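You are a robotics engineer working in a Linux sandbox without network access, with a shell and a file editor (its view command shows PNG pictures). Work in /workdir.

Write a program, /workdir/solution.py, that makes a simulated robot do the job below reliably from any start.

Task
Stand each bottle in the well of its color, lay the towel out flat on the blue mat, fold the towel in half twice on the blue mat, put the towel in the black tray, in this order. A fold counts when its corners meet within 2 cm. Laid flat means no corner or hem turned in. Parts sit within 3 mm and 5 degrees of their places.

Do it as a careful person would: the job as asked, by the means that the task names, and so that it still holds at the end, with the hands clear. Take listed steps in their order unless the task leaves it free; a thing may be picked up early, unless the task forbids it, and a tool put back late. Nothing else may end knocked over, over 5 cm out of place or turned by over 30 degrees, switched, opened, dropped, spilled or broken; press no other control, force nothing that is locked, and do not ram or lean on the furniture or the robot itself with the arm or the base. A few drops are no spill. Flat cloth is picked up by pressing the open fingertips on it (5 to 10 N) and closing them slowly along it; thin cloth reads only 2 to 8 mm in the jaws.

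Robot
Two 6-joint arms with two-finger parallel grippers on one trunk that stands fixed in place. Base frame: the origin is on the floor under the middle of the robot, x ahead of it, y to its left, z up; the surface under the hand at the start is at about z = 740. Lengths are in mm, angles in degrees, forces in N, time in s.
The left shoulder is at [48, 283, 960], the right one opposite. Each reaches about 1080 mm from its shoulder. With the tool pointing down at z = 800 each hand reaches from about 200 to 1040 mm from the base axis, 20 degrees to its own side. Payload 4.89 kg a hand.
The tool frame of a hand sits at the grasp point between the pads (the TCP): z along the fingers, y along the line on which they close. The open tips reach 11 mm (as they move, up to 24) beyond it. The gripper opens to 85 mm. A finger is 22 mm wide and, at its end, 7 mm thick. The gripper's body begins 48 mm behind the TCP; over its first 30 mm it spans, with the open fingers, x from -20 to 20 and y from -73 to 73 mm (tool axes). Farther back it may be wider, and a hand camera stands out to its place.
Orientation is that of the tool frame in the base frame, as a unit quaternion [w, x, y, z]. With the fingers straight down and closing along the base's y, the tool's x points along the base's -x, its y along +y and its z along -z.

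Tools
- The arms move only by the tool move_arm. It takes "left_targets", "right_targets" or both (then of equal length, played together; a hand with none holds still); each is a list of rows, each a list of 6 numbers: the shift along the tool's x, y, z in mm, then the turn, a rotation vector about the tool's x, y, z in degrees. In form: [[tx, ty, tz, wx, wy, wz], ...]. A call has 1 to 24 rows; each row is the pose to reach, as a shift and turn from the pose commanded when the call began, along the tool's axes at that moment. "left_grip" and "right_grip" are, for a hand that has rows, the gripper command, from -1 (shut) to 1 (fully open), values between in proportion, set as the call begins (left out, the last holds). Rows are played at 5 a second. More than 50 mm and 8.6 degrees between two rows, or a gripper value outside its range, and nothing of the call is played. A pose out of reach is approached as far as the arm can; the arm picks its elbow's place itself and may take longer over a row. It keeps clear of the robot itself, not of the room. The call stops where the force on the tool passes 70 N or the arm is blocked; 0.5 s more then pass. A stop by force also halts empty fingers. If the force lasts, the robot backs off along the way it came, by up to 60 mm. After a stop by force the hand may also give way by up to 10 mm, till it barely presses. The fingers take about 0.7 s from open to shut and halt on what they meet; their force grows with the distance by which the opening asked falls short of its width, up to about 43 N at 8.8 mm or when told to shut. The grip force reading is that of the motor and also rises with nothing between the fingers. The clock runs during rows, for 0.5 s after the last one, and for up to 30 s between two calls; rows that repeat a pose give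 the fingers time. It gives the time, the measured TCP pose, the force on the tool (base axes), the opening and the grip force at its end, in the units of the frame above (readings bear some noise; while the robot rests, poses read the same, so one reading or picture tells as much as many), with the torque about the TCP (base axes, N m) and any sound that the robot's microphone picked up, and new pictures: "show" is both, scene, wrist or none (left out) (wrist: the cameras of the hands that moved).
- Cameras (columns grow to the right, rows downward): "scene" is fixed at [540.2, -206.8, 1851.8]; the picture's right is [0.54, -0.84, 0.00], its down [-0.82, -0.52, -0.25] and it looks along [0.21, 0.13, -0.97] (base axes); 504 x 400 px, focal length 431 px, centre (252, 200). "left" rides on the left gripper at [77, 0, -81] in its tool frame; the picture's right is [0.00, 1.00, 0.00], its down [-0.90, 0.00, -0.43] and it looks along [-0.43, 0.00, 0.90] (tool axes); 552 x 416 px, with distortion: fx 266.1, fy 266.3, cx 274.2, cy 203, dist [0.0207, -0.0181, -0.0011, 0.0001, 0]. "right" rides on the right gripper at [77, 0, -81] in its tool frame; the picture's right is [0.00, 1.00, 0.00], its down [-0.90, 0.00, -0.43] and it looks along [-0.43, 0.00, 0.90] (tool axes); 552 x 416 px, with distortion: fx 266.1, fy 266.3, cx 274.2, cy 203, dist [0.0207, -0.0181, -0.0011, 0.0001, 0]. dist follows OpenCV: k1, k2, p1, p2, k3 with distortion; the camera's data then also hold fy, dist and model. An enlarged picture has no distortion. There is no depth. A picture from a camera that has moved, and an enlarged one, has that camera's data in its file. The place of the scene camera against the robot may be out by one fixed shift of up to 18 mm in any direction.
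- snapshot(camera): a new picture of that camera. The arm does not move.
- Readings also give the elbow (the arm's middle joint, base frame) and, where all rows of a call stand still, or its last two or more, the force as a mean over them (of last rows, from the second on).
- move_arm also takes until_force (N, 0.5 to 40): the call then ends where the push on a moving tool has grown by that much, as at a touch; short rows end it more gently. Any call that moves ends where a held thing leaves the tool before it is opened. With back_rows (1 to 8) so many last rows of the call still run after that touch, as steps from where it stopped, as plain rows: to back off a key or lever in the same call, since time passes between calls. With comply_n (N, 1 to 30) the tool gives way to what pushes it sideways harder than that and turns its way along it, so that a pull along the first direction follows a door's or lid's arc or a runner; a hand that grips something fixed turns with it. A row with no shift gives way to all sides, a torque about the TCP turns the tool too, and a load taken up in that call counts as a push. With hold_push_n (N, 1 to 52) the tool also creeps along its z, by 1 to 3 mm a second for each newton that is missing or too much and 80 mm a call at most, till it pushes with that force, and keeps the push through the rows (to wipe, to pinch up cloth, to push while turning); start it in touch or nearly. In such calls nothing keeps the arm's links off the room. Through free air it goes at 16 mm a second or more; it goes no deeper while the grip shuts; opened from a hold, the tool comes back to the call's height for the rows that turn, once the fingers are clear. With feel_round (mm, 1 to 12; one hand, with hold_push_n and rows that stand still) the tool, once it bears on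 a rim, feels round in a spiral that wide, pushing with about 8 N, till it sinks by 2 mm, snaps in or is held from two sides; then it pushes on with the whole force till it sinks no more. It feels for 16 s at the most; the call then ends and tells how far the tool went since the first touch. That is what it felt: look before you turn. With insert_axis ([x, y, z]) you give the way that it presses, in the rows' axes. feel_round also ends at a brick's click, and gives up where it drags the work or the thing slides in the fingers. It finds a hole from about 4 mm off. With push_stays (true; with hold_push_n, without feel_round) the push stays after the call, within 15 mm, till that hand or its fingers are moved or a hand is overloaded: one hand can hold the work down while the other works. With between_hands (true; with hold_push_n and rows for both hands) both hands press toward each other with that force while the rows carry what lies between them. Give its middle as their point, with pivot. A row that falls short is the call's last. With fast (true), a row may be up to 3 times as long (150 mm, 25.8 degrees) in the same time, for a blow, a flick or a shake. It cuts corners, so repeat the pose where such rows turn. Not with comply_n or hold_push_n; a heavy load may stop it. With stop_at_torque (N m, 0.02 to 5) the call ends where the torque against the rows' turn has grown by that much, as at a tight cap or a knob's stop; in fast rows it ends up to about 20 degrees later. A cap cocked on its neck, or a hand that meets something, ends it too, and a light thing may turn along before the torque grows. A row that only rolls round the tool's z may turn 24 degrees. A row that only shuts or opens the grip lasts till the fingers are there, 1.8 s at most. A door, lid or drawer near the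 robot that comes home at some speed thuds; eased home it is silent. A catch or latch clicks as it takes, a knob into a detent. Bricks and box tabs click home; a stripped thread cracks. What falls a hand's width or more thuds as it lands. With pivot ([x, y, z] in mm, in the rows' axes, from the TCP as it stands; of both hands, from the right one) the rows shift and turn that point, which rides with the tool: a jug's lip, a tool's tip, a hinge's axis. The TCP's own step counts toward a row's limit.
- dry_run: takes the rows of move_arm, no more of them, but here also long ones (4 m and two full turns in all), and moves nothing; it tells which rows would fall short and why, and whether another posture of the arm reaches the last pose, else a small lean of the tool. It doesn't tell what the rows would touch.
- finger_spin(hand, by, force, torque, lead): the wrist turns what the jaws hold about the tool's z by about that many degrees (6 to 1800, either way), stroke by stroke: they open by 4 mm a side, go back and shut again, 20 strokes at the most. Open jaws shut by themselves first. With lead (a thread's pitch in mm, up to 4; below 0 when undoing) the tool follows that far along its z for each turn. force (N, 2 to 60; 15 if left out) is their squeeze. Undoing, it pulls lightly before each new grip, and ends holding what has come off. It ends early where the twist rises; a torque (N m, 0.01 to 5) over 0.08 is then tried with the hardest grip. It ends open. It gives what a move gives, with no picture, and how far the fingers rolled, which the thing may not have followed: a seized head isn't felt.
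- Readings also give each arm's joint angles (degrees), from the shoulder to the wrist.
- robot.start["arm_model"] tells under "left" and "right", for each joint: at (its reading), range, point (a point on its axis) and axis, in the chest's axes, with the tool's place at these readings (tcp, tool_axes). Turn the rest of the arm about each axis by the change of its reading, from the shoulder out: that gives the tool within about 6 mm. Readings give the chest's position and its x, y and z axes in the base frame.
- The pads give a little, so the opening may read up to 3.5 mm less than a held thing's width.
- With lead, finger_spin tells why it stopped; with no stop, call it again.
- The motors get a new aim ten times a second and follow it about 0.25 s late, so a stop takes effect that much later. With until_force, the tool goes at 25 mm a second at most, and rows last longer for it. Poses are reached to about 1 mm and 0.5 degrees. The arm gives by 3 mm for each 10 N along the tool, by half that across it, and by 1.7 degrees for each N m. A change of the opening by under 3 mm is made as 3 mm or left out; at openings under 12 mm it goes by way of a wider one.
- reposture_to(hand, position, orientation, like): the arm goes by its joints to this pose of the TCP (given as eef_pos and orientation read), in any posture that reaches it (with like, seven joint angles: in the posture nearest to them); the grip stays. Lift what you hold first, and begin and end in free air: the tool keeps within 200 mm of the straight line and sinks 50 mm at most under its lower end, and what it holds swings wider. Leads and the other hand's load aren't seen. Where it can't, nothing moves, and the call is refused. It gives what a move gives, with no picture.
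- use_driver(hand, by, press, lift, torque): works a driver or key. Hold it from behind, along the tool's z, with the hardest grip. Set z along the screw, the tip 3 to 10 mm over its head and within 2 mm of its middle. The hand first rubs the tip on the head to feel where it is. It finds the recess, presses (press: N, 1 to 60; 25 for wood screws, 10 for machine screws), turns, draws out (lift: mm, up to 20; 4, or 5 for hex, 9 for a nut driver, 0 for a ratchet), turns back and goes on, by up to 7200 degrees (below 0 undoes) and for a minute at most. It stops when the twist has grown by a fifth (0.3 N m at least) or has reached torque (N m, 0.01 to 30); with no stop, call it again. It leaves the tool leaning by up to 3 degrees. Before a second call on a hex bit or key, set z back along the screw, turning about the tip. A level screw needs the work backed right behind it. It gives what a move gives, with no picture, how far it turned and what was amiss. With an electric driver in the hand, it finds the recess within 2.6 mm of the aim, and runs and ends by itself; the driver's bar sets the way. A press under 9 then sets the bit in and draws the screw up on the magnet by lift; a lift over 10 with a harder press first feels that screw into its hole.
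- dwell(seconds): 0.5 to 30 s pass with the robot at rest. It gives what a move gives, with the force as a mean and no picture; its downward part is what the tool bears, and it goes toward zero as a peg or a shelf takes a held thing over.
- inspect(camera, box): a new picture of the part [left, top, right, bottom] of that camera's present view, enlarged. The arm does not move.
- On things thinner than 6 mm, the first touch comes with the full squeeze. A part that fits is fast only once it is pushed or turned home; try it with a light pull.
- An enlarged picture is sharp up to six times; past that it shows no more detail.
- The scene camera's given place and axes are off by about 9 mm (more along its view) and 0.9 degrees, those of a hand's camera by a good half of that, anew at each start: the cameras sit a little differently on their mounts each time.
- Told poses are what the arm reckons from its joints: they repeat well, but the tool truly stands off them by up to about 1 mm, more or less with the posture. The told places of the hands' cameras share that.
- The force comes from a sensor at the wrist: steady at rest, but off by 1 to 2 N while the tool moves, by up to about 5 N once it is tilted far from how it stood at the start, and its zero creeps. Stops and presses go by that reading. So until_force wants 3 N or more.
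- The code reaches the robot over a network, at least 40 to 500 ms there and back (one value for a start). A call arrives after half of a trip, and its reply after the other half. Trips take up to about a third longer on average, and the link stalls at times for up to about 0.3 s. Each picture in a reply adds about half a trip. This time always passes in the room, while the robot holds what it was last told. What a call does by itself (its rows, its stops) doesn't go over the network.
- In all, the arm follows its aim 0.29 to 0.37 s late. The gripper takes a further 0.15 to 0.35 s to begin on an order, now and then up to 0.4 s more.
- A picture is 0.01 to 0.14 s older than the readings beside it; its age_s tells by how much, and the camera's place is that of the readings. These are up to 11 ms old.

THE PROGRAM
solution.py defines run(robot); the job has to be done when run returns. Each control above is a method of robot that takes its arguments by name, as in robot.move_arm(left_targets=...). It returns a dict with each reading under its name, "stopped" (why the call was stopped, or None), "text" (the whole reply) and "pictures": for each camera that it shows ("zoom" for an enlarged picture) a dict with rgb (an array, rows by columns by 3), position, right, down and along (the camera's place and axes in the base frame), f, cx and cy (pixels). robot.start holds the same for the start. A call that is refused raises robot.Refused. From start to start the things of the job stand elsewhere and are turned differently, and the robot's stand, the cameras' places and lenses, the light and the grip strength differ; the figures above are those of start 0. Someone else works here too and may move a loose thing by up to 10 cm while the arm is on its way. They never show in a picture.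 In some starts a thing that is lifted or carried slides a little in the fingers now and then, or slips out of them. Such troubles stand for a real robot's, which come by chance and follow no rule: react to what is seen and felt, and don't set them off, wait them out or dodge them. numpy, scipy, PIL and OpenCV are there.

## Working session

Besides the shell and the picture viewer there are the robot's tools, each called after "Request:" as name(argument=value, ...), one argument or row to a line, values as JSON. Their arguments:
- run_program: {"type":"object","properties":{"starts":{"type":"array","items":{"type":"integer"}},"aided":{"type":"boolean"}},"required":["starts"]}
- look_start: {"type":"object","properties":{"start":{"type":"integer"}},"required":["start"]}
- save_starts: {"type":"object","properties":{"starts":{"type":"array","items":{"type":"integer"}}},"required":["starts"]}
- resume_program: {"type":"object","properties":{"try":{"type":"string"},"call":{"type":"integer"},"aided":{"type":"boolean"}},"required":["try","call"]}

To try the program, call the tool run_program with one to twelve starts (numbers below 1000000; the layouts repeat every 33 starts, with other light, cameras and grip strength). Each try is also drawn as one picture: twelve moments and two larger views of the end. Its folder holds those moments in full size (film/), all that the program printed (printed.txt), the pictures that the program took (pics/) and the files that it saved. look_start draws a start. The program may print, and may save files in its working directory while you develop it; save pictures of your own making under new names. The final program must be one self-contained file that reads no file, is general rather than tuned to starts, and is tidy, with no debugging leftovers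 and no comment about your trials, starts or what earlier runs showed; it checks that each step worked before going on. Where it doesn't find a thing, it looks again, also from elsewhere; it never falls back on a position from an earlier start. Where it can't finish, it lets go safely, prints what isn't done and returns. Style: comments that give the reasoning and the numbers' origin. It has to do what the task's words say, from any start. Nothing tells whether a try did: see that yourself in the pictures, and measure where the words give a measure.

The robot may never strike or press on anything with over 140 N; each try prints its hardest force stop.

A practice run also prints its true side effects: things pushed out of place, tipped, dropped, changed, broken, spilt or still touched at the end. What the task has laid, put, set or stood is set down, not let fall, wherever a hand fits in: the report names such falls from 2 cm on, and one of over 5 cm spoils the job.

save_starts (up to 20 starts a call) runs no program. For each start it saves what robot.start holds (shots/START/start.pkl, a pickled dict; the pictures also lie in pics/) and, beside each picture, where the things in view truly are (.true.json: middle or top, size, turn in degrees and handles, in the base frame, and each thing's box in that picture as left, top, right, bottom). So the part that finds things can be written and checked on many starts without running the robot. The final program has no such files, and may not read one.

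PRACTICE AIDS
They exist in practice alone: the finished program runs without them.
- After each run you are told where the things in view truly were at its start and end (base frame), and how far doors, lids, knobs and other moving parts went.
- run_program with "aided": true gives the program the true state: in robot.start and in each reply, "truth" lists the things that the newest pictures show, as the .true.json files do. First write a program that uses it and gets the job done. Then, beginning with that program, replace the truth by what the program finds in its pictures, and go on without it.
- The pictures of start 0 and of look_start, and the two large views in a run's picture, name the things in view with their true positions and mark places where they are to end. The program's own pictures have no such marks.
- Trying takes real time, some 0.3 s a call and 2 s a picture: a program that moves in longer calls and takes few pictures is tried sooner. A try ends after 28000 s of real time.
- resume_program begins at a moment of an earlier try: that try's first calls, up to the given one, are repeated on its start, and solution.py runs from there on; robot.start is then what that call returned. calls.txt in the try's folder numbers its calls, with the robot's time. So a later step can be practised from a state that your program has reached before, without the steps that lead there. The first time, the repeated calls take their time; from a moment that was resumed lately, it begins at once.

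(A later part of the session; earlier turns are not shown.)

Request:
run_program(
  starts=[20,21,22,23,24,25,26,27,28,29,30,31],
)

```text
start 20: the program ran to its end; ended at 679 s after 226 calls; force stops 0; side effects: none; picture: runs/090_start20/film.png
truly, at the start (base frame, mm): color wheel caddy middle [687.0, -388.0, 758.0], turned -96.0 degrees; white squeeze bottle middle [823.0, -40.0, 798.0], turned -118.0 degrees; red squeeze bottle middle [914.0, 41.0, 798.0], turned -155.0 degrees; orange squeeze bottle middle [685.0, -23.0, 798.0], turned 45.0 degrees; yellow squeeze bottle middle [845.0, 116.0, 798.0], turned 49.0 degrees; green squeeze bottle middle [763.0, -117.0, 798.0], turned 86.0 degrees; blue squeeze bottle middle [723.0, -180.0, 798.0], turned -84.0 degrees; purple squeeze bottle middle [927.0, -128.0, 798.0], turned -143.0 degrees; towel middle [834.0, 351.0, 761.0], its own corners [[824.0, 347.0, 741.0], [893.0, 250.0, 751.0], [881.0, 351.0, 744.0], [742.0, 479.0, 741.0]], 25% lying open; blue mat top [815.0, -15.0, 742.0], turned -90.0 degrees; linen tray top [896.0, -421.0, 744.0], turned -91.0 degrees; black tray middle [896.0, -421.0, 752.0], turned -91.0 degrees
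truly, at the end (base frame, mm): color wheel caddy middle [687.0, -388.0, 758.0], turned -96.0 degrees; white squeeze bottle middle [686.0, -386.0, 804.0], turned -119.0 degrees; red squeeze bottle middle [732.0, -419.0, 804.0], turned 164.0 degrees; orange squeeze bottle middle [681.0, -442.0, 804.0], turned -30.0 degrees; yellow squeeze bottle middle [637.0, -410.0, 804.0], turned 49.0 degrees; green squeeze bottle middle [643.0, -356.0, 804.0], turned 101.0 degrees; blue squeeze bottle middle [693.0, -332.0, 804.0], turned -149.0 degrees; purple squeeze bottle middle [738.0, -365.0, 804.0], turned 82.0 degrees; towel middle [907.0, -429.0, 748.0], its own corners [[848.0, -326.0, 746.0], [848.0, -326.0, 748.0], [851.0, -328.0, 750.0], [851.0, -326.0, 745.0]], 26% lying open; blue mat top [815.0, -15.0, 742.0], turned -90.0 degrees; linen tray top [896.0, -421.0, 744.0], turned -91.0 degrees
All done.

start 21: the program ran to its end; ended at 1396 s after 482 calls; force stops 0; side effects: none; picture: runs/090_start21/film.png
truly, at the start (base frame, mm): color wheel caddy middle [695.0, -352.0, 758.0], turned -92.0 degrees; white squeeze bottle middle [808.0, 87.0, 798.0], turned 42.0 degrees; red squeeze bottle middle [832.0, -39.0, 798.0], turned 146.0 degrees; orange squeeze bottle middle [763.0, -37.0, 798.0], turned 166.0 degrees; yellow squeeze bottle middle [875.0, 145.0, 798.0], turned 142.0 degrees; green squeeze bottle middle [742.0, 112.0, 798.0], turned -30.0 degrees; blue squeeze bottle middle [890.0, -155.0, 798.0], turned -55.0 degrees; purple squeeze bottle middle [798.0, -151.0, 798.0], turned -67.0 degrees; towel middle [854.0, 345.0, 761.0], its own corners [[822.0, 319.0, 741.0], [930.0, 234.0, 758.0], [893.0, 345.0, 758.0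], [763.0, 449.0, 741.0]], 26% lying open; blue mat top [815.0, -15.0, 742.0], turned -90.0 degrees; linen tray top [949.0, -397.0, 744.0], turned -97.0 degrees
truly, at the end (base frame, mm): color wheel caddy middle [695.0, -352.0, 758.0], turned -92.0 degrees; white squeeze bottle middle [695.0, -351.0, 804.0], turned 42.0 degrees; red squeeze bottle middle [741.0, -382.0, 804.0], turned 161.0 degrees; orange squeeze bottle middle [692.0, -408.0, 804.0], turned 99.0 degrees; yellow squeeze bottle middle [646.0, -378.0, 804.0], turned 142.0 degrees; green squeeze bottle middle [648.0, -322.0, 804.0], turned -30.0 degrees; blue squeeze bottle middle [697.0, -298.0, 804.0], turned -114.0 degrees; purple squeeze bottle middle [744.0, -326.0, 804.0], turned -31.0 degrees; towel middle [784.0, -1.0, 743.0], its own corners [[642.0, 197.0, 743.0], [936.0, 195.0, 743.0], [932.0, -201.0, 743.0], [638.0, -189.0, 743.0]], 100% lying open; blue mat top [815.0, -15.0, 742.0], turned -90.0 degrees; linen tray top [949.0, -397.0, 744.0], turned -97.0 degrees
dev stop

start 22: the program ran to its end; ended at 712 s after 280 calls; force stops 0; side effects: none; picture: runs/090_start22/film.png
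truly, at the start (base frame, mm): color wheel caddy middle [708.0, -407.0, 758.0], turned 172.0 degrees; white squeeze bottle middle [705.0, -114.0, 798.0], turned -79.0 degrees; red squeeze bottle middle [684.0, -205.0, 798.0], turned 5.0 degrees; orange squeeze bottle middle [850.0, -79.0, 798.0], turned -43.0 degrees; yellow squeeze bottle middle [916.0, 59.0, 798.0], turned 26.0 degrees; green squeeze bottle middle [615.0, -200.0, 797.0], turned -149.0 degrees; blue squeeze bottle middle [803.0, 43.0, 798.0], turned 42.0 degrees; purple squeeze bottle middle [703.0, 96.0, 798.0], turned 104.0 degrees; towel middle [825.0, 352.0, 762.0], its own corners [[793.0, 331.0, 742.0], [909.0, 266.0, 759.0], [874.0, 361.0, 752.0], [703.0, 461.0, 741.0]], 26% lying open; blue mat top [815.0, -15.0, 742.0], turned -90.0 degrees; linen tray top [957.0, -389.0, 744.0], turned -93.0 degrees; black tray middle [957.0, -389.0, 752.0], turned -93.0 degrees
truly, at the end (base frame, mm): color wheel caddy middle [708.0, -407.0, 758.0], turned 172.0 degrees; white squeeze bottle middle [709.0, -408.0, 804.0], turned -79.0 degrees; red squeeze bottle middle [674.0, -451.0, 804.0], turned 65.0 degrees; orange squeeze bottle middle [654.0, -400.0, 804.0], turned -43.0 degrees; yellow squeeze bottle middle [687.0, -357.0, 804.0], turned -18.0 degrees; green squeeze bottle middle [742.0, -364.0, 804.0], turned -163.0 degrees; blue squeeze bottle middle [763.0, -416.0, 804.0], turned 42.0 degrees; purple squeeze bottle middle [730.0, -459.0, 804.0], turned 50.0 degrees; towel middle [971.0, -406.0, 749.0], its own corners [[918.0, -302.0, 745.0], [915.0, -305.0, 755.0], [912.0, -306.0, 750.0], [912.0, -302.0, 749.0]], 26% lying open; blue mat top [815.0, -15.0, 742.0], turned -90.0 degrees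; linen tray top [957.0, -389.0, 744.0], turned -93.0 degrees
All done.

start 23: the program ran to its end; ended at 464 s after 172 calls; force stops 0; side effects: none; picture: runs/090_start23/film.png
truly, at the start (base frame, mm): color wheel caddy middle [699.0, -541.0, 758.0], turned 175.0 degrees; white squeeze bottle middle [683.0, -308.0, 798.0], turned 155.0 degrees; red squeeze bottle middle [798.0, -70.0, 798.0], turned 125.0 degrees; orange squeeze bottle middle [889.0, -47.0, 798.0], turned -63.0 degrees; yellow squeeze bottle middle [713.0, -40.0, 798.0], turned 60.0 degrees; green squeeze bottle middle [824.0, -5.0, 798.0], turned -173.0 degrees; blue squeeze bottle middle [824.0, -233.0, 798.0], turned -52.0 degrees; purple squeeze bottle middle [939.0, -201.0, 798.0], turned -115.0 degrees; towel middle [778.0, 276.0, 761.0], its own corners [[754.0, 203.0, 745.0], [887.0, 209.0, 749.0], [810.0, 292.0, 744.0], [641.0, 358.0, 741.0]], 27% lying open; blue mat top [815.0, -115.0, 742.0], turned -90.0 degrees; linen tray top [941.0, -495.0, 744.0], turned -81.0 degrees
truly, at the end (base frame, mm): color wheel caddy middle [699.0, -541.0, 758.0], turned 175.0 degrees; white squeeze bottle middle [699.0, -542.0, 804.0], turned 155.0 degrees; red squeeze bottle middle [668.0, -586.0, 804.0], turned -180.0 degrees; orange squeeze bottle middle [644.0, -536.0, 804.0], turned -28.0 degrees; yellow squeeze bottle middle [676.0, -491.0, 804.0], turned 15.0 degrees; green squeeze bottle middle [731.0, -496.0, 804.0], turned 163.0 degrees; blue squeeze bottle middle [753.0, -545.0, 804.0], turned -42.0 degrees; purple squeeze bottle middle [721.0, -590.0, 804.0], turned -135.0 degrees; towel middle [957.0, -499.0, 748.0], its own corners [[882.0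, -410.0, 748.0], [883.0, -404.0, 747.0], [888.0, -405.0, 745.0], [882.0, -414.0, 751.0]], 26% lying open; blue mat top [815.0, -115.0, 742.0], turned -90.0 degrees; linen tray top [941.0, -495.0, 744.0], turned -81.0 degrees
All done.

start 24: the program ran to its end; ended at 553 s after 210 calls; force stops 0; side effects: none; picture: runs/090_start24/film.png
truly, at the start (base frame, mm): color wheel caddy middle [701.0, -414.0, 758.0], turned 83.0 degrees; white squeeze bottle middle [720.0, 37.0, 798.0], turned -149.0 degrees; red squeeze bottle middle [791.0, 122.0, 798.0], turned 53.0 degrees; orange squeeze bottle middle [843.0, -133.0, 798.0], turned 121.0 degrees; yellow squeeze bottle middle [928.0, -187.0, 798.0], turned -144.0 degrees; green squeeze bottle middle [788.0, -20.0, 798.0], turned -169.0 degrees; blue squeeze bottle middle [747.0, -111.0, 798.0], turned 141.0 degrees; purple squeeze bottle middle [883.0, 124.0, 798.0], turned 146.0 degrees; towel middle [777.0, 366.0, 761.0], its own corners [[741.0, 361.0, 741.0], [834.0, 252.0, 756.0], [832.0, 351.0, 762.0], [693.0, 497.0, 741.0]], 29% lying open; blue mat top [815.0, -15.0, 742.0], turned -90.0 degrees; linen tray top [937.0, -422.0, 744.0], turned -101.0 degrees; black tray middle [937.0, -422.0, 752.0], turned -101.0 degrees
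truly, at the end (base frame, mm): color wheel caddy middle [701.0, -414.0, 758.0], turned 83.0 degrees; white squeeze bottle middle [702.0, -414.0, 804.0], turned -149.0 degrees; red squeeze bottle middle [658.0, -381.0, 804.0], turned 18.0 degrees; orange squeeze bottle middle [708.0, -358.0, 804.0], turned 57.0 degrees; yellow squeeze bottle middle [752.0, -392.0, 804.0], turned -145.0 degrees; green squeeze bottle middle [746.0, -447.0, 804.0], turned -169.0 degrees; blue squeeze bottle middle [694.0, -469.0, 804.0], turned 77.0 degrees; purple squeeze bottle middle [651.0, -436.0, 804.0], turned 136.0 degrees; towel middle [948.0, -427.0, 748.0], its own corners [[912.0, -316.0, 753.0], [916.0, -315.0, 745.0], [912.0, -314.0, 747.0], [910.0, -315.0, 749.0]], 26% lying open; blue mat top [815.0, -15.0, 742.0], turned -90.0 degrees; linen tray top [937.0, -422.0, 744.0], turned -101.0 degrees
All done.

start 25: the program ran to its end; ended at 542 s after 192 calls; force stops 0; side effects: none; picture: runs/090_start25/film.png
truly, at the start (base frame, mm): color wheel caddy middle [694.0, -383.0, 758.0], turned 93.0 degrees; white squeeze bottle middle [696.0, -203.0, 798.0], turned -110.0 degrees; red squeeze bottle middle [816.0, 33.0, 798.0], turned 46.0 degrees; orange squeeze bottle middle [837.0, 135.0, 798.0], turned -103.0 degrees; yellow squeeze bottle middle [709.0, 93.0, 798.0], turned -3.0 degrees; green squeeze bottle middle [675.0, -96.0, 798.0], turned 164.0 degrees; blue squeeze bottle middle [824.0, -145.0, 798.0], turned -141.0 degrees; purple squeeze bottle middle [734.0, -117.0, 798.0], turned -24.0 degrees; towel middle [830.0, 385.0, 761.0], its own corners [[779.0, 353.0, 742.0], [904.0, 279.0, 750.0], [862.0, 408.0, 748.0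], [760.0, 501.0, 742.0]], 28% lying open; blue mat top [815.0, -15.0, 742.0], turned -90.0 degrees; linen tray top [931.0, -388.0, 744.0], turned -82.0 degrees
truly, at the end (base frame, mm): color wheel caddy middle [694.0, -383.0, 758.0], turned 93.0 degrees; white squeeze bottle middle [694.0, -383.0, 804.0], turned -109.0 degrees; red squeeze bottle middle [645.0, -358.0, 804.0], turned 41.0 degrees; orange squeeze bottle middle [690.0, -328.0, 804.0], turned 170.0 degrees; yellow squeeze bottle middle [740.0, -352.0, 804.0], turned -1.0 degrees; green squeeze bottle middle [743.0, -407.0, 804.0], turned 179.0 degrees; blue squeeze bottle middle [698.0, -437.0, 804.0], turned 165.0 degrees; purple squeeze bottle middle [648.0, -412.0, 804.0], turned 21.0 degrees; towel middle [941.0, -391.0, 748.0], its own corners [[872.0, -300.0, 750.0], [870.0, -297.0, 745.0], [867.0, -299.0, 746.0], [868.0, -300.0, 748.0]], 25% lying open; blue mat top [815.0, -15.0, 742.0], turned -90.0 degrees; linen tray top [931.0, -388.0, 744.0], turned -82.0 degrees
All done.

start 26: the program ran to its end; ended at 749 s after 302 calls; force stops 0; side effects: none; picture: runs/090_start26/film.png
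truly, at the start (base frame, mm): color wheel caddy middle [717.0, -459.0, 758.0], turned -90.0 degrees; white squeeze bottle middle [716.0, -175.0, 798.0], turned 78.0 degrees; red squeeze bottle middle [922.0, -257.0, 798.0], turned 144.0 degrees; orange squeeze bottle middle [712.0, -94.0, 798.0], turned 117.0 degrees; yellow squeeze bottle middle [905.0, -38.0, 798.0], turned -22.0 degrees; green squeeze bottle middle [820.0, -174.0, 798.0], turned -172.0 degrees; blue squeeze bottle middle [816.0, -75.0, 798.0], turned -151.0 degrees; purple squeeze bottle middle [715.0, -279.0, 798.0], turned 28.0 degrees; towel middle [751.0, 255.0, 758.0], its own corners [[725.0, 235.0, 741.0], [870.0, 212.0, 755.0], [807.0, 292.0, 759.0], [632.0, 316.0, 741.0]], 30% lying open; blue mat top [815.0, -115.0, 742.0], turned -90.0 degrees; linen tray top [922.0, -515.0, 744.0], turned -95.0 degrees
truly, at the end (base frame, mm): color wheel caddy middle [717.0, -459.0, 758.0], turned -90.0 degrees; white squeeze bottle middle [717.0, -460.0, 804.0], turned 78.0 degrees; red squeeze bottle middle [765.0, -487.0, 804.0], turned 148.0 degrees; orange squeeze bottle middle [717.0, -513.0, 804.0], turned 47.0 degrees; yellow squeeze bottle middle [669.0, -487.0, 804.0], turned -12.0 degrees; green squeeze bottle middle [669.0, -431.0, 804.0], turned -32.0 degrees; blue squeeze bottle middle [717.0, -404.0, 804.0], turned 139.0 degrees; purple squeeze bottle middle [764.0, -431.0, 804.0], turned 77.0 degrees; towel middle [934.0, -514.0, 748.0], its own corners [[886.0, -410.0, 755.0], [891.0, -405.0, 745.0], [886.0, -408.0, 746.0], [885.0, -409.0, 753.0]], 26% lying open; blue mat top [815.0, -115.0, 742.0], turned -90.0 degrees; linen tray top [922.0, -515.0, 744.0], turned -95.0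 degrees
All done.

start 27: the program ran to its end; ended at 610 s after 207 calls; force stops 0; side effects: none; picture: runs/090_start27/film.png
truly, at the start (base frame, mm): color wheel caddy middle [695.0, -495.0, 758.0], turned -88.0 degrees; white squeeze bottle middle [772.0, -140.0, 798.0], turned 110.0 degrees; red squeeze bottle middle [829.0, -247.0, 798.0], turned 107.0 degrees; orange squeeze bottle middle [918.0, -17.0, 798.0], turned -134.0 degrees; yellow squeeze bottle middle [871.0, -170.0, 798.0], turned 98.0 degrees; green squeeze bottle middle [748.0, 8.0, 798.0], turned 95.0 degrees; blue squeeze bottle middle [952.0, -92.0, 798.0], turned 118.0 degrees; purple squeeze bottle middle [733.0, -297.0, 798.0], turned 114.0 degrees; towel middle [851.0, 271.0, 759.0], its own corners [[799.0, 238.0, 765.0], [907.0, 157.0, 751.0], [933.0, 277.0, 758.0], [824.0, 413.0, 742.0]], 31% lying open; blue mat top [815.0, -115.0, 742.0], turned -90.0 degrees; linen tray top [930.0, -494.0, 744.0], turned -89.0 degrees
truly, at the end (base frame, mm): color wheel caddy middle [695.0, -495.0, 758.0], turned -88.0 degrees; white squeeze bottle middle [694.0, -495.0, 804.0], turned 110.0 degrees; red squeeze bottle middle [743.0, -520.0, 804.0], turned 102.0 degrees; orange squeeze bottle middle [696.0, -549.0, 804.0], turned 146.0 degrees; yellow squeeze bottle middle [649.0, -524.0, 804.0], turned 94.0 degrees; green squeeze bottle middle [647.0, -469.0, 804.0], turned 105.0 degrees; blue squeeze bottle middle [694.0, -440.0, 804.0], turned 53.0 degrees; purple squeeze bottle middle [741.0, -466.0, 804.0], turned 164.0 degrees; towel middle [940.0, -498.0, 748.0], its own corners [[883.0, -395.0, 746.0], [879.0, -399.0, 747.0], [881.0, -399.0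, 751.0], [886.0, -394.0, 745.0]], 26% lying open; blue mat top [815.0, -115.0, 742.0], turned -90.0 degrees; linen tray top [930.0, -494.0, 744.0], turned -89.0 degrees
All done.

start 28: the program ran to its end; ended at 1193 s after 397 calls; force stops 0; side effects: drop towel is still touched; picture: runs/090_start28/film.png
truly, at the start (base frame, mm): color wheel caddy middle [703.0, -434.0, 758.0], turned -86.0 degrees; white squeeze bottle middle [855.0, -76.0, 798.0], turned 90.0 degrees; red squeeze bottle middle [707.0, -144.0, 798.0], turned -133.0 degrees; orange squeeze bottle middle [802.0, -170.0, 798.0], turned 42.0 degrees; yellow squeeze bottle middle [775.0, 5.0, 798.0], turned 153.0 degrees; green squeeze bottle middle [855.0, -229.0, 798.0], turned -8.0 degrees; blue squeeze bottle middle [854.0, 67.0, 798.0], turned -74.0 degrees; purple squeeze bottle middle [918.0, -111.0, 798.0], turned -38.0 degrees; towel middle [840.0, 290.0, 758.0], its own corners [[810.0, 281.0, 741.0], [910.0, 191.0, 755.0], [890.0, 304.0, 757.0], [746.0, 419.0, 743.0]], 30% lying open; blue mat top [815.0, -65.0, 742.0], turned -90.0 degrees; linen tray top [933.0, -464.0, 744.0], turned -82.0 degrees
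truly, at the end (base frame, mm): color wheel caddy middle [703.0, -434.0, 758.0], turned -86.0 degrees; white squeeze bottle middle [704.0, -434.0, 804.0], turned 90.0 degrees; red squeeze bottle middle [752.0, -458.0, 804.0], turned -133.0 degrees; orange squeeze bottle middle [706.0, -488.0, 804.0], turned -13.0 degrees; yellow squeeze bottle middle [658.0, -466.0, 804.0], turned 153.0 degrees; green squeeze bottle middle [654.0, -411.0, 804.0], turned -33.0 degrees; blue squeeze bottle middle [699.0, -381.0, 804.0], turned -147.0 degrees; purple squeeze bottle middle [747.0, -404.0, 804.0], turned -163.0 degrees; towel middle [702.0, 22.0, 752.0], its own corners [[665.0, -227.0, 756.0], [775.0, -47.0, 746.0], [681.0, 258.0, 756.0], [836.0, 103.0, 743.0]], 45% lying open; blue mat top [815.0, -65.0, 742.0], turned -90.0 degrees; linen tray top [933.0, -464.0, 744.0], turned -82.0 degrees; black tray middle [933.0, -464.0, 752.0], turned -82.0 degrees
dev stop

start 29: the program ran to its end; ended at 878 s after 344 calls; force stops 0; side effects: none; picture: runs/090_start29/film.png
truly, at the start (base frame, mm): color wheel caddy middle [710.0, -289.0, 759.0], turned 3.0 degrees; white squeeze bottle middle [801.0, -37.0, 798.0], turned -164.0 degrees; red squeeze bottle middle [657.0, -156.0, 798.0], turned -27.0 degrees; orange squeeze bottle middle [809.0, -103.0, 798.0], turned -128.0 degrees; yellow squeeze bottle middle [880.0, -90.0, 798.0], turned 102.0 degrees; green squeeze bottle middle [722.0, 17.0, 798.0], turned 109.0 degrees; blue squeeze bottle middle [689.0, -74.0, 798.0], turned -92.0 degrees; purple squeeze bottle middle [869.0, 69.0, 798.0], turned 81.0 degrees; towel middle [834.0, 368.0, 761.0], its own corners [[792.0,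 338.0, 741.0], [929.0, 329.0, 756.0], [889.0, 403.0, 757.0], [703.0, 445.0, 741.0]], 28% lying open; blue mat top [815.0, -15.0, 742.0], turned -90.0 degrees; linen tray top [924.0, -407.0, 744.0], turned -92.0 degrees; black tray middle [924.0, -407.0, 752.0], turned -92.0 degrees
truly, at the end (base frame, mm): color wheel caddy middle [710.0, -289.0, 759.0], turned 3.0 degrees; white squeeze bottle middle [711.0, -289.0, 805.0], turned -164.0 degrees; red squeeze bottle middle [735.0, -240.0, 806.0], turned 43.0 degrees; orange squeeze bottle middle [765.0, -287.0, 805.0], turned -118.0 degrees; yellow squeeze bottle middle [741.0, -336.0, 804.0], turned 77.0 degrees; green squeeze bottle middle [686.0, -339.0, 804.0], turned 89.0 degrees; blue squeeze bottle middle [656.0, -292.0, 805.0], turned -92.0 degrees; purple squeeze bottle middle [681.0, -243.0, 806.0], turned 36.0 degrees; towel middle [935.0, -421.0, 749.0], its own corners [[881.0, -317.0, 748.0], [887.0, -314.0, 746.0], [889.0, -315.0, 745.0], [888.0, -321.0, 750.0]], 26% lying open; blue mat top [815.0, -15.0, 742.0], turned -90.0 degrees; linen tray top [924.0, -407.0, 744.0], turned -92.0 degrees
All done.

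start 30: the program ran to its end; ended at 694 s after 260 calls; force stops 0; side effects: none; picture: runs/090_start30/film.png
truly, at the start (base frame, mm): color wheel caddy middle [697.0, -384.0, 758.0], turned -89.0 degrees; white squeeze bottle middle [888.0, -93.0, 798.0], turned -106.0 degrees; red squeeze bottle middle [706.0, -125.0, 798.0], turned -87.0 degrees; orange squeeze bottle middle [831.0, 55.0, 798.0], turned 78.0 degrees; yellow squeeze bottle middle [758.0, 134.0, 798.0], turned 34.0 degrees; green squeeze bottle middle [685.0, -18.0, 798.0], turned -137.0 degrees; blue squeeze bottle middle [816.0, -33.0, 798.0], turned 96.0 degrees; purple squeeze bottle middle [829.0, -161.0, 798.0], turned -27.0 degrees; towel middle [780.0, 327.0, 757.0], its own corners [[768.0, 309.0, 741.0], [866.0, 254.0, 741.0], [884.0, 410.0, 741.0], [650.0, 427.0, 741.0]], 32% lying open; linen tray top [928.0, -407.0, 744.0], turned -84.0 degrees; black tray middle [928.0, -407.0, 752.0], turned -84.0 degrees
truly, at the end (base frame, mm): color wheel caddy middle [697.0, -384.0, 758.0], turned -89.0 degrees; white squeeze bottle middle [698.0, -384.0, 804.0], turned -107.0 degrees; red squeeze bottle middle [745.0, -410.0, 804.0], turned -87.0 degrees; orange squeeze bottle middle [698.0, -439.0, 804.0], turned 166.0 degrees; yellow squeeze bottle middle [651.0, -413.0, 804.0], turned 34.0 degrees; green squeeze bottle middle [661.0, -284.0, 785.0], turned -148.0 degrees; blue squeeze bottle middle [696.0, -330.0, 804.0], turned 34.0 degrees; purple squeeze bottle middle [744.0, -356.0, 804.0], turned 13.0 degrees; towel middle [937.0, -423.0, 750.0], its own corners [[882.0, -319.0, 746.0], [881.0, -321.0, 749.0], [886.0, -324.0, 752.0], [884.0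, -319.0, 745.0]], 25% lying open; blue mat top [815.0, -15.0, 742.0], turned -90.0 degrees; linen tray top [928.0, -407.0, 744.0], turned -84.0 degrees
Not done: stand the green bottle in its well

start 31: the program ran to its end; ended at 603 s after 219 calls; force stops 0; side effects: none; picture: runs/090_start31/film.png
truly, at the start (base frame, mm): color wheel caddy middle [695.0, -436.0, 758.0], turned 99.0 degrees; white squeeze bottle middle [682.0, -131.0, 798.0], turned -17.0 degrees; red squeeze bottle middle [762.0, -196.0, 798.0], turned -176.0 degrees; orange squeeze bottle middle [762.0, -32.0, 798.0], turned 72.0 degrees; yellow squeeze bottle middle [833.0, -93.0, 798.0], turned 38.0 degrees; green squeeze bottle middle [913.0, -120.0, 798.0], turned 113.0 degrees; blue squeeze bottle middle [904.0, -185.0, 798.0], turned 32.0 degrees; purple squeeze bottle middle [749.0, -124.0, 798.0], turned 2.0 degrees; towel middle [812.0, 259.0, 758.0], its own corners [[800.0, 246.0, 741.0], [904.0, 179.0, 758.0], [934.0, 342.0, 745.0], [712.0, 363.0, 741.0]], 35% lying open; blue mat top [815.0, -115.0, 742.0], turned -90.0 degrees; linen tray top [909.0, -505.0, 744.0], turned -92.0 degrees
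truly, at the end (base frame, mm): color wheel caddy middle [695.0, -436.0, 758.0], turned 99.0 degrees; white squeeze bottle middle [696.0, -436.0, 804.0], turned -16.0 degrees; red squeeze bottle middle [644.0, -416.0, 804.0], turned -161.0 degrees; orange squeeze bottle middle [687.0, -381.0, 804.0], turned 9.0 degrees; yellow squeeze bottle middle [738.0, -402.0, 804.0], turned 37.0 degrees; green squeeze bottle middle [747.0, -456.0, 804.0], turned 36.0 degrees; blue squeeze bottle middle [704.0, -491.0, 804.0], turned -38.0 degrees; purple squeeze bottle middle [653.0, -470.0, 804.0], turned 47.0 degrees; towel middle [917.0, -513.0, 748.0], its own corners [[867.0, -409.0, 752.0], [869.0, -407.0, 746.0], [863.0, -408.0, 747.0], [863.0, -408.0, 749.0]], 26% lying open; blue mat top [815.0, -115.0, 742.0], turned -90.0 degrees; linen tray top [909.0, -505.0, 744.0], turned -92.0 degrees
All done.
```

```bash
cd /workdir/dev; cat tl.sh; cat parts/50_bottles.py; ./tl.sh 090_start30 200 | sed -n '1,/bottles done/p' | grep -v "^calibrate\|^find\|^ *\[" | tail -50
```

```text
#!/bin/bash
# short log of a run (default: the last)
cd /workdir/runs; r=${1:-$(ls -d [0-9]*_start* | tail -1)}
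grep -vE '^  (\[#|view)' $r/log.txt | sed -e 's/np.float64//g; s/array//g; s/, /,/g' | cut -c1-${2:-260}
# ---------------------------------------------------------------- step 1: the bottles

class BottleSorter:
    """Stands each bottle in its well. The right hand fills the caddy; a bottle that it cannot
    take there in one go (too far off, or lying) is first moved to a free spot of the mat."""

    GRIP_HEIGHT = 72.0      # the pads then hold the body's top 18 mm, and the nozzle clears the palm
    GRIP_HEIGHT_LYING = 52.0
    APPROACH_WIDTH = 52.0   # 9 mm of room on either side of the bottle
    GRIP_WIDTH = 13.0       # asked of the fingers: less than any part of the bottle, so a loss shows
    RELEASE_WIDTH = 44.0    # enough to let go between the bottles in the caddy
    ROOM = 4.0              # least gap between the hand and anything else

    def __init__(self, bench):
        self.bench, self.body = bench, bench.body

    def run(self):
        """Takes the bottles in the order of the instruction card. Returns the colors left over."""
        tries = dict.fromkeys(COLOR_NAMES, 0)
        while True:
            if not self.bench.astray():
                self.bench.check_wells()
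            waiting = [color for color in self.bench.astray() if tries[color] < 12]
            if not waiting:
                return self.bench.astray()
            color = min(waiting, key=lambda c: tries[c] // 4)       # a hard one waits for more room
            tries[color] += 1
            log("== bottle", COLOR_NAMES[color], tries[color])  #DEV
            if color not in self.bench.bottles or not self.advance(self.bench.bottles[color]):
                self.bench.recount_bottles()

    # ---- planning

    def room(self, hand, pose, width, color):
        """Gap round the hand at this pose; negative if it does not fit or cannot get there."""
        arm = self.body.arms[hand]
        if not (arm.reaches(pose) and arm.reaches(self.hover(pose))):
            return -1.0
        points = pose.point + hand_points(width) @ pose.axes.T
        if points[:, 2].min() < self.bench.surface_z(pose.point) + 1:
            return -1.0
        return self.bench.clearance(points, skip=color)

    @staticmethod
    def hover(pose):
        """80 mm back, where the fingertips are above the nozzles and the camera sees the bottle."""
        return pose.shifted(35 * UP - 45 * pose.axes[:, 2])

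    def grasp_pose(self, bottle, yaw, tilt):
        """The fingers always close level and across the bottle; the hand leans about that line."""
        if bottle.upright:
            return Pose(bottle.point(self.GRIP_HEIGHT), tool_axes(yaw, tilt))
        axes = tool_axes(heading(bottle.axis) + yaw, tilt, heading(-bottle.axis))
        return Pose(bottle.point(self.GRIP_HEIGHT_LYING) - 14 * axes[:, 2], axes)

    def grasps(self, bottle, tilts, ideal=0):
        """The ways to take a bottle, best first: hand, yaw and tilt."""
        found = []
        for hand in HANDS:
            for yaw, tilt in grid(np.arange(0, 360, 10 if bottle.upright else 180), tilts):
                pose = self.grasp_pose(bottle, yaw, tilt)
                room = self.room(hand, pose, self.APPROACH_WIDTH, bottle.color)
                if room > self.ROOM:
                    roll = abs(self.body.arms[hand].posture(pose)[3])
                    cost = abs(tilt - ideal) + 20 * (hand == "left") + 3 * max(0, 14 - room) + 0.04 * roll
                    found.append((cost, hand, yaw, tilt))
        return [way[1:] for way in sorted(found)]

    def placing_pose(self, hand, grasp, bottle, goal):
        """The best pose in which the hand puts the bottle, as held in `grasp`, like `goal`; or None."""
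        if goal.upright:
            erect = rotation(turn_between(bottle.axis, UP))
            matrices = [rotation(UP * turn) @ erect for turn in range(-180, 180, 5)]
        else:
            matrices = [rotation(UP * (heading(goal.axis) - heading(bottle.axis)))]
        best, best_cost = None, np.inf
        for matrix in matrices:
            pose = Pose(goal.foot + matrix @ (grasp.point - bottle.foot), matrix @ grasp.axes)
            room = self.room(hand, pose, self.RELEASE_WIDTH, bottle.color)
            if room > 1:
                rolls = [self.body.arms[hand].coordinates(p)[6] for p in (grasp, pose)]
                cost = 6 * max(0, 12 - room) + 0.05 * abs(rolls[1] - rolls[0])
                if cost < best_cost:
                    best, best_cost = pose, cost
        return best

    def free_spots(self, bottle, lying=False):
        """Places for a bottle on the mat, nearest first, from which the right hand can take it:
        standing, or lying with its nozzle toward that shoulder."""
        arm, goals = self.body.arms["right"], []
        for spot in at_height(placed(grid(around(140, 35), around(175, 35)), self.bench.poses["mat"]), MAT_Z):
            goal = Bottle(bottle.color, spot, UP)
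            if lying:
                axis = at_height(unit((arm.base - spot)[:2]), 0.0)
                goal = Bottle(bottle.color, spot + BOTTLE_RADIUS * UP - axis * BOTTLE_HEIGHT / 2, axis)
            if (self.bench.clearance(goal.point(np.array([[10], [55], [100]])), bottle.color) > 50
                    and self.bench.inside("mat", MAT_SIZE, goal.point(np.array([[0], [BOTTLE_HEIGHT]])), -15).all()
                    and arm.reaches(Pose(spot + UP * 150, tool_axes(0)), spare=40)):
                goals.append(goal)
        return sorted(goals, key=lambda goal: dist(goal.foot, bottle.foot))

    def plan(self, bottle):
        """Hand, yaw, tilt and where to take the bottle; None if there is no way."""
        if bottle.upright:
            ways = self.grasps(bottle, (0, 15, -15, 25, -25, 35, -35, 45, -45))
            direct = [way for way in ways[:12] if way[0] == "right" and abs(way[2]) <= 15]
            options = [(direct, [self.bench.at_home(bottle.color)]), (ways[:6], self.free_spots(bottle)[:25])]
        else:
            # With the tips leaned toward its bottom a quarter turn stands it up. If the nozzle
            # points away, the arm cannot lean so: the bottle is first laid down the other way round.
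            options = [(self.grasps(bottle, (30, 38, 45, 52, 60), 45)[:6], self.free_spots(bottle)[:25]),
                       (self.grasps(bottle, (0, -15, -30, -45, 15)), self.free_spots(bottle, lying=True))]
        for ways, goals in options:
            for (hand, yaw, tilt), goal in itertools.product(ways, goals):
                if self.placing_pose(hand, self.grasp_pose(bottle, yaw, tilt), bottle, goal):
                    return hand, yaw, tilt, goal
        return None

    # ---- doing

    def advance(self, bottle):
        """One pick and place. False if afterwards it is not known where the bottle is."""
        plan = self.plan(bottle)
        log("plan", plan and (*plan[:3], "well" if self.bench.in_well(plan[3]) else "stand" if plan[3].upright else "turn"))  #DEV
        if plan is None:
            return False
        hand, yaw, tilt, goal = plan
        self.bench.park([other for other in HANDS if other != hand])
        if bottle.upright:
            self.bench.travel({hand: self.hover(self.grasp_pose(bottle, yaw, tilt))}, height=900.0,
                              widths={hand: self.APPROACH_WIDTH}, rest=2, show="wrist")
            view = self.body.view(hand)
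        else:       # from the leaning hand it would be seen end on
            view = self.bench.look_from({hand: (bottle.point(50)[0] + 20, bottle.point(50)[1], 900, 0)})[hand]
        seen = self.look_again(view, bottle)
        if seen is None:
            return False
        grasp = self.grasp_pose(seen, yaw, tilt)
        if dist(seen.foot, bottle.foot) > 10 or self.room(hand, grasp, self.APPROACH_WIDTH, seen.color) < 1:
            return True     # things have moved: plan anew
        held = self.take(hand, seen, grasp)
        return held is not None and self.place(hand, held, goal)

    def look_again(self, view, bottle):
        """Measures the bottle from near by, and notes where its neighbours are now."""
        bench = self.bench
        places = bench.free_places(bottle.foot, 200)
        for color, other in list(bench.bottles.items()):
            if color != bottle.color and other.upright and not bench.in_well(other):
                found, score = find_bottle(view, color, places)
                if score > 0.8:
                    bench.bottles[color] = found
        for reach, least in ((12, 0.45), (130, 0.7)) if bottle.upright else ((130, 0.5),):
            found, score = find_bottle(view, bottle.color, bench.free_places(bottle.foot, reach), not bottle.upright)
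            log("seen", found, score, truth(self.body, COLOR_NAMES[bottle.color] + " sq"))  #DEV
            if score > least:
                bench.bottles[bottle.color] = found
                return found
        return None

    def holds(self, hand):
        """The pads give, so the 34 mm body reads 30 to 34 mm and the cap 19 to 22."""
        return 17 < self.body.width(hand) < 38

    def by_cap(self, hand):
        return self.body.width(hand) < 28

    def take(self, hand, bottle, grasp):
        """Grips the bottle. Returns it in the tool's frame, or None with the hand clear again."""
        body, guard = self.body, {}
        if not bottle.upright:      # the tips come within 6 mm of the mat
            self.bench.travel({hand: self.hover(grasp)}, height=900.0, widths={hand: self.APPROACH_WIDTH})
            guard = {"until_force": 10.0}
        if not body.move({hand: [self.hover(grasp), grasp]}, step=20, rest=1, **guard):
            body.settle(hand, grasp, within=1.0)
        if dist(body.pose(hand).point, grasp.point) < 6:
            body.stay([hand], widths={hand: self.GRIP_WIDTH})
        if self.by_cap(hand) or not self.holds(hand):
            self.let_go(hand, self.APPROACH_WIDTH)
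            return None
        point, axes = body.pose(hand)
        centred = np.array([1.0, 0.0, 1.0])     # the closing fingers centre it between them
        return Bottle(bottle.color, (bottle.foot - point) @ axes * centred, unit(bottle.axis @ axes * centred))

    def let_go(self, hand, width, **options):
        self.body.stay([hand], widths={hand: width})
        self.body.move({hand: self.hover(self.body.pose(hand))}, step=25, **options)

    def carried(self, hand, held):
        """Where the held bottle is. If the opening has shrunk, it has slid down to its shoulder."""
        point, axes = self.body.pose(hand)
        slide = 22.0 * self.by_cap(hand)
        return Bottle(held.color, point + axes @ held.point(-slide), axes @ held.axis)

    def place(self, hand, held, goal):
        """Carries the bottle to the goal and sets it down there."""
        body, bench = self.body, self.bench
        bench.bottles.pop(held.color, None)
        to_well = bench.in_well(goal)
        depth = CADDY_Z - WELL_FLOOR_Z if to_well else 0.0
        for _ in range(4):
            pose = self.placing_pose(hand, body.pose(hand), self.carried(hand, held), goal)
            if pose is None:
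                break
            far = dist(body.pose(hand).point[:2], pose.point[:2]) > 12 or not self.carried(hand, held).upright
            bench.travel({hand: pose.shifted(UP * (depth + 36))}, height=Bench.TRAVEL_Z if far else 0.0,
                         rest=2, show="wrist" if to_well else None)
            if to_well and self.holds(hand):
                if not bench.check_caddy(body.view(hand)):
                    break
                goal = bench.at_home(held.color)
            near = dist(self.carried(hand, held).foot[:2], goal.foot[:2]) < 12
            if self.holds(hand) and near and self.lower(hand, held, goal, depth):
                return self.release(hand, goal)
            if not self.holds(hand):
                return False
        return self.put_back(hand, held) if to_well else self.set_down_here(hand)

    def set_down_here(self, hand):
        self.body.move({hand: self.body.pose(hand).raised_to(MAT_Z)}, step=10, until_force=5.0)
        self.let_go(hand, self.APPROACH_WIDTH)
        return False

    def put_back(self, hand, held):
        """The well was not to be had: stands the bottle on the mat, and finds the caddy anew."""
        bottle = self.carried(hand, held)
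        goals = [goal for goal in self.free_spots(bottle) if self.placing_pose(hand, self.body.pose(hand), bottle, goal)]
        done = self.place(hand, held, goals[0]) if goals else self.set_down_here(hand)
        self.bench.refind_caddy()
        return done

    def lower(self, hand, held, goal, depth):
        """Lowers the bottle by feel, as it may have slid by up to 15 mm, into a well of this depth
        or onto the mat. False, and lifted again, if it sticks."""
        body = self.body
        bottle, grasp = self.carried(hand, held), body.pose(hand)
        true = rotation(turn_between(bottle.axis, goal.axis))
        final = Pose(goal.foot + true @ (grasp.point - bottle.foot), true @ grasp.axes)
        entry = final.shifted(UP * (depth + 20))
        body.move({hand: entry}, step=8, rest=1)
        body.settle(hand, entry)
        body.move({hand: final.shifted(-5 * UP)}, step=4, until_force=5.0)

        def height():
            return self.carried(hand, held).foot[2] - goal.foot[2]

        if depth and height() > 20 and self.holds(hand):
            # It sits on the rim: feel round for the well, then go on down.
            before = height()
            body.stay([hand], hold_push_n=10.0, feel_round=4.0, insert_axis=[float(c) for c in -held.axis])
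            if before - height() > 3:
                body.move({hand: body.pose(hand).shifted(-(height() + 5) * UP)}, step=4, until_force=6.0)
        log("lowered to", self.carried(hand, held).foot, truth(self.body, COLOR_NAMES[held.color] + " sq"))  #DEV
        if height() < 21 and self.holds(hand):
            return True
        body.move({hand: body.pose(hand).raised_to(entry.point[2] + 16)}, step=15)
        return False

    def release(self, hand, goal):
        """Lets go, and looks whether the bottle stands where it should."""
        self.let_go(hand, self.RELEASE_WIDTH, rest=2, show="wrist" if goal.upright else None)
        if goal.upright and not stands_there(self.body.view(hand), goal):
            return False
        self.bench.bottles[goal.color] = goal
        return True
stands purple 1.0
stands blue 1.0
stands green 0.0
bottle green Bottle(color=9,foot=([ 658.2,-214.6, 757. ]),axis=([ 0.,-1., 0.])) 0.6510769230769231
== bottle green 6
plan ('right',np.int64(180),np.int64(-30),'turn')
seen Bottle(color=9,foot=([ 657. ,-231.2, 757. ]),axis=([ 0.2,-1. , 0. ])) 0.9999999999999999 
== bottle green 7
plan None
caddy [ 696.7 -383.8  -88.7] 184 0.9666666666666667 
stands white 1.0
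stands yellow 1.0
stands orange 1.0
stands red 1.0
stands purple 1.0
stands blue 1.0
stands green 0.0
bottle green Bottle(color=9,foot=([ 658.1,-214.6, 757. ]),axis=([ 0.,-1., 0.])) 0.643076923076923
== bottle green 8
plan ('right',np.int64(180),np.int64(-30),'turn')
seen Bottle(color=9,foot=([ 657. ,-231.4, 757. ]),axis=([ 0.2,-1. , 0. ])) 0.9999999999999999 
== bottle green 9
plan None
caddy [ 696.5 -383.5  -88.8] 184 0.9833333333333333 
stands white 1.0
stands yellow 1.0
stands orange 1.0
stands red 1.0
stands purple 1.0
stands blue 1.0
stands green 0.0
bottle green Bottle(color=9,foot=([ 658.1,-214.7, 757. ]),axis=([ 0.,-1., 0.])) 0.6510769230769231
== bottle green 10
plan ('right',np.int64(180),np.int64(-30),'turn')
seen Bottle(color=9,foot=([ 657.4,-231.7, 757. ]),axis=([ 0.2,-1. , 0. ])) 0.9999999999999999 
== bottle green 11
plan None
caddy [ 696.9 -383.7  -88.7] 184 0.9833333333333333 
stands white 1.0
stands yellow 1.0
stands orange 1.0
stands red 1.0
stands purple 1.0
stands blue 1.0
stands green 0.0
bottle green Bottle(color=9,foot=([ 658.2,-214.5, 757. ]),axis=([ 0.,-1., 0.])) 0.649846153846154
== bottle green 12
plan ('right',np.int64(180),np.int64(-30),'turn')
seen Bottle(color=9,foot=([ 657.1,-231.3, 757. ]),axis=([ 0.2,-1. , 0. ])) 0.9999999999999999 
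== bottles done [9] #111
```

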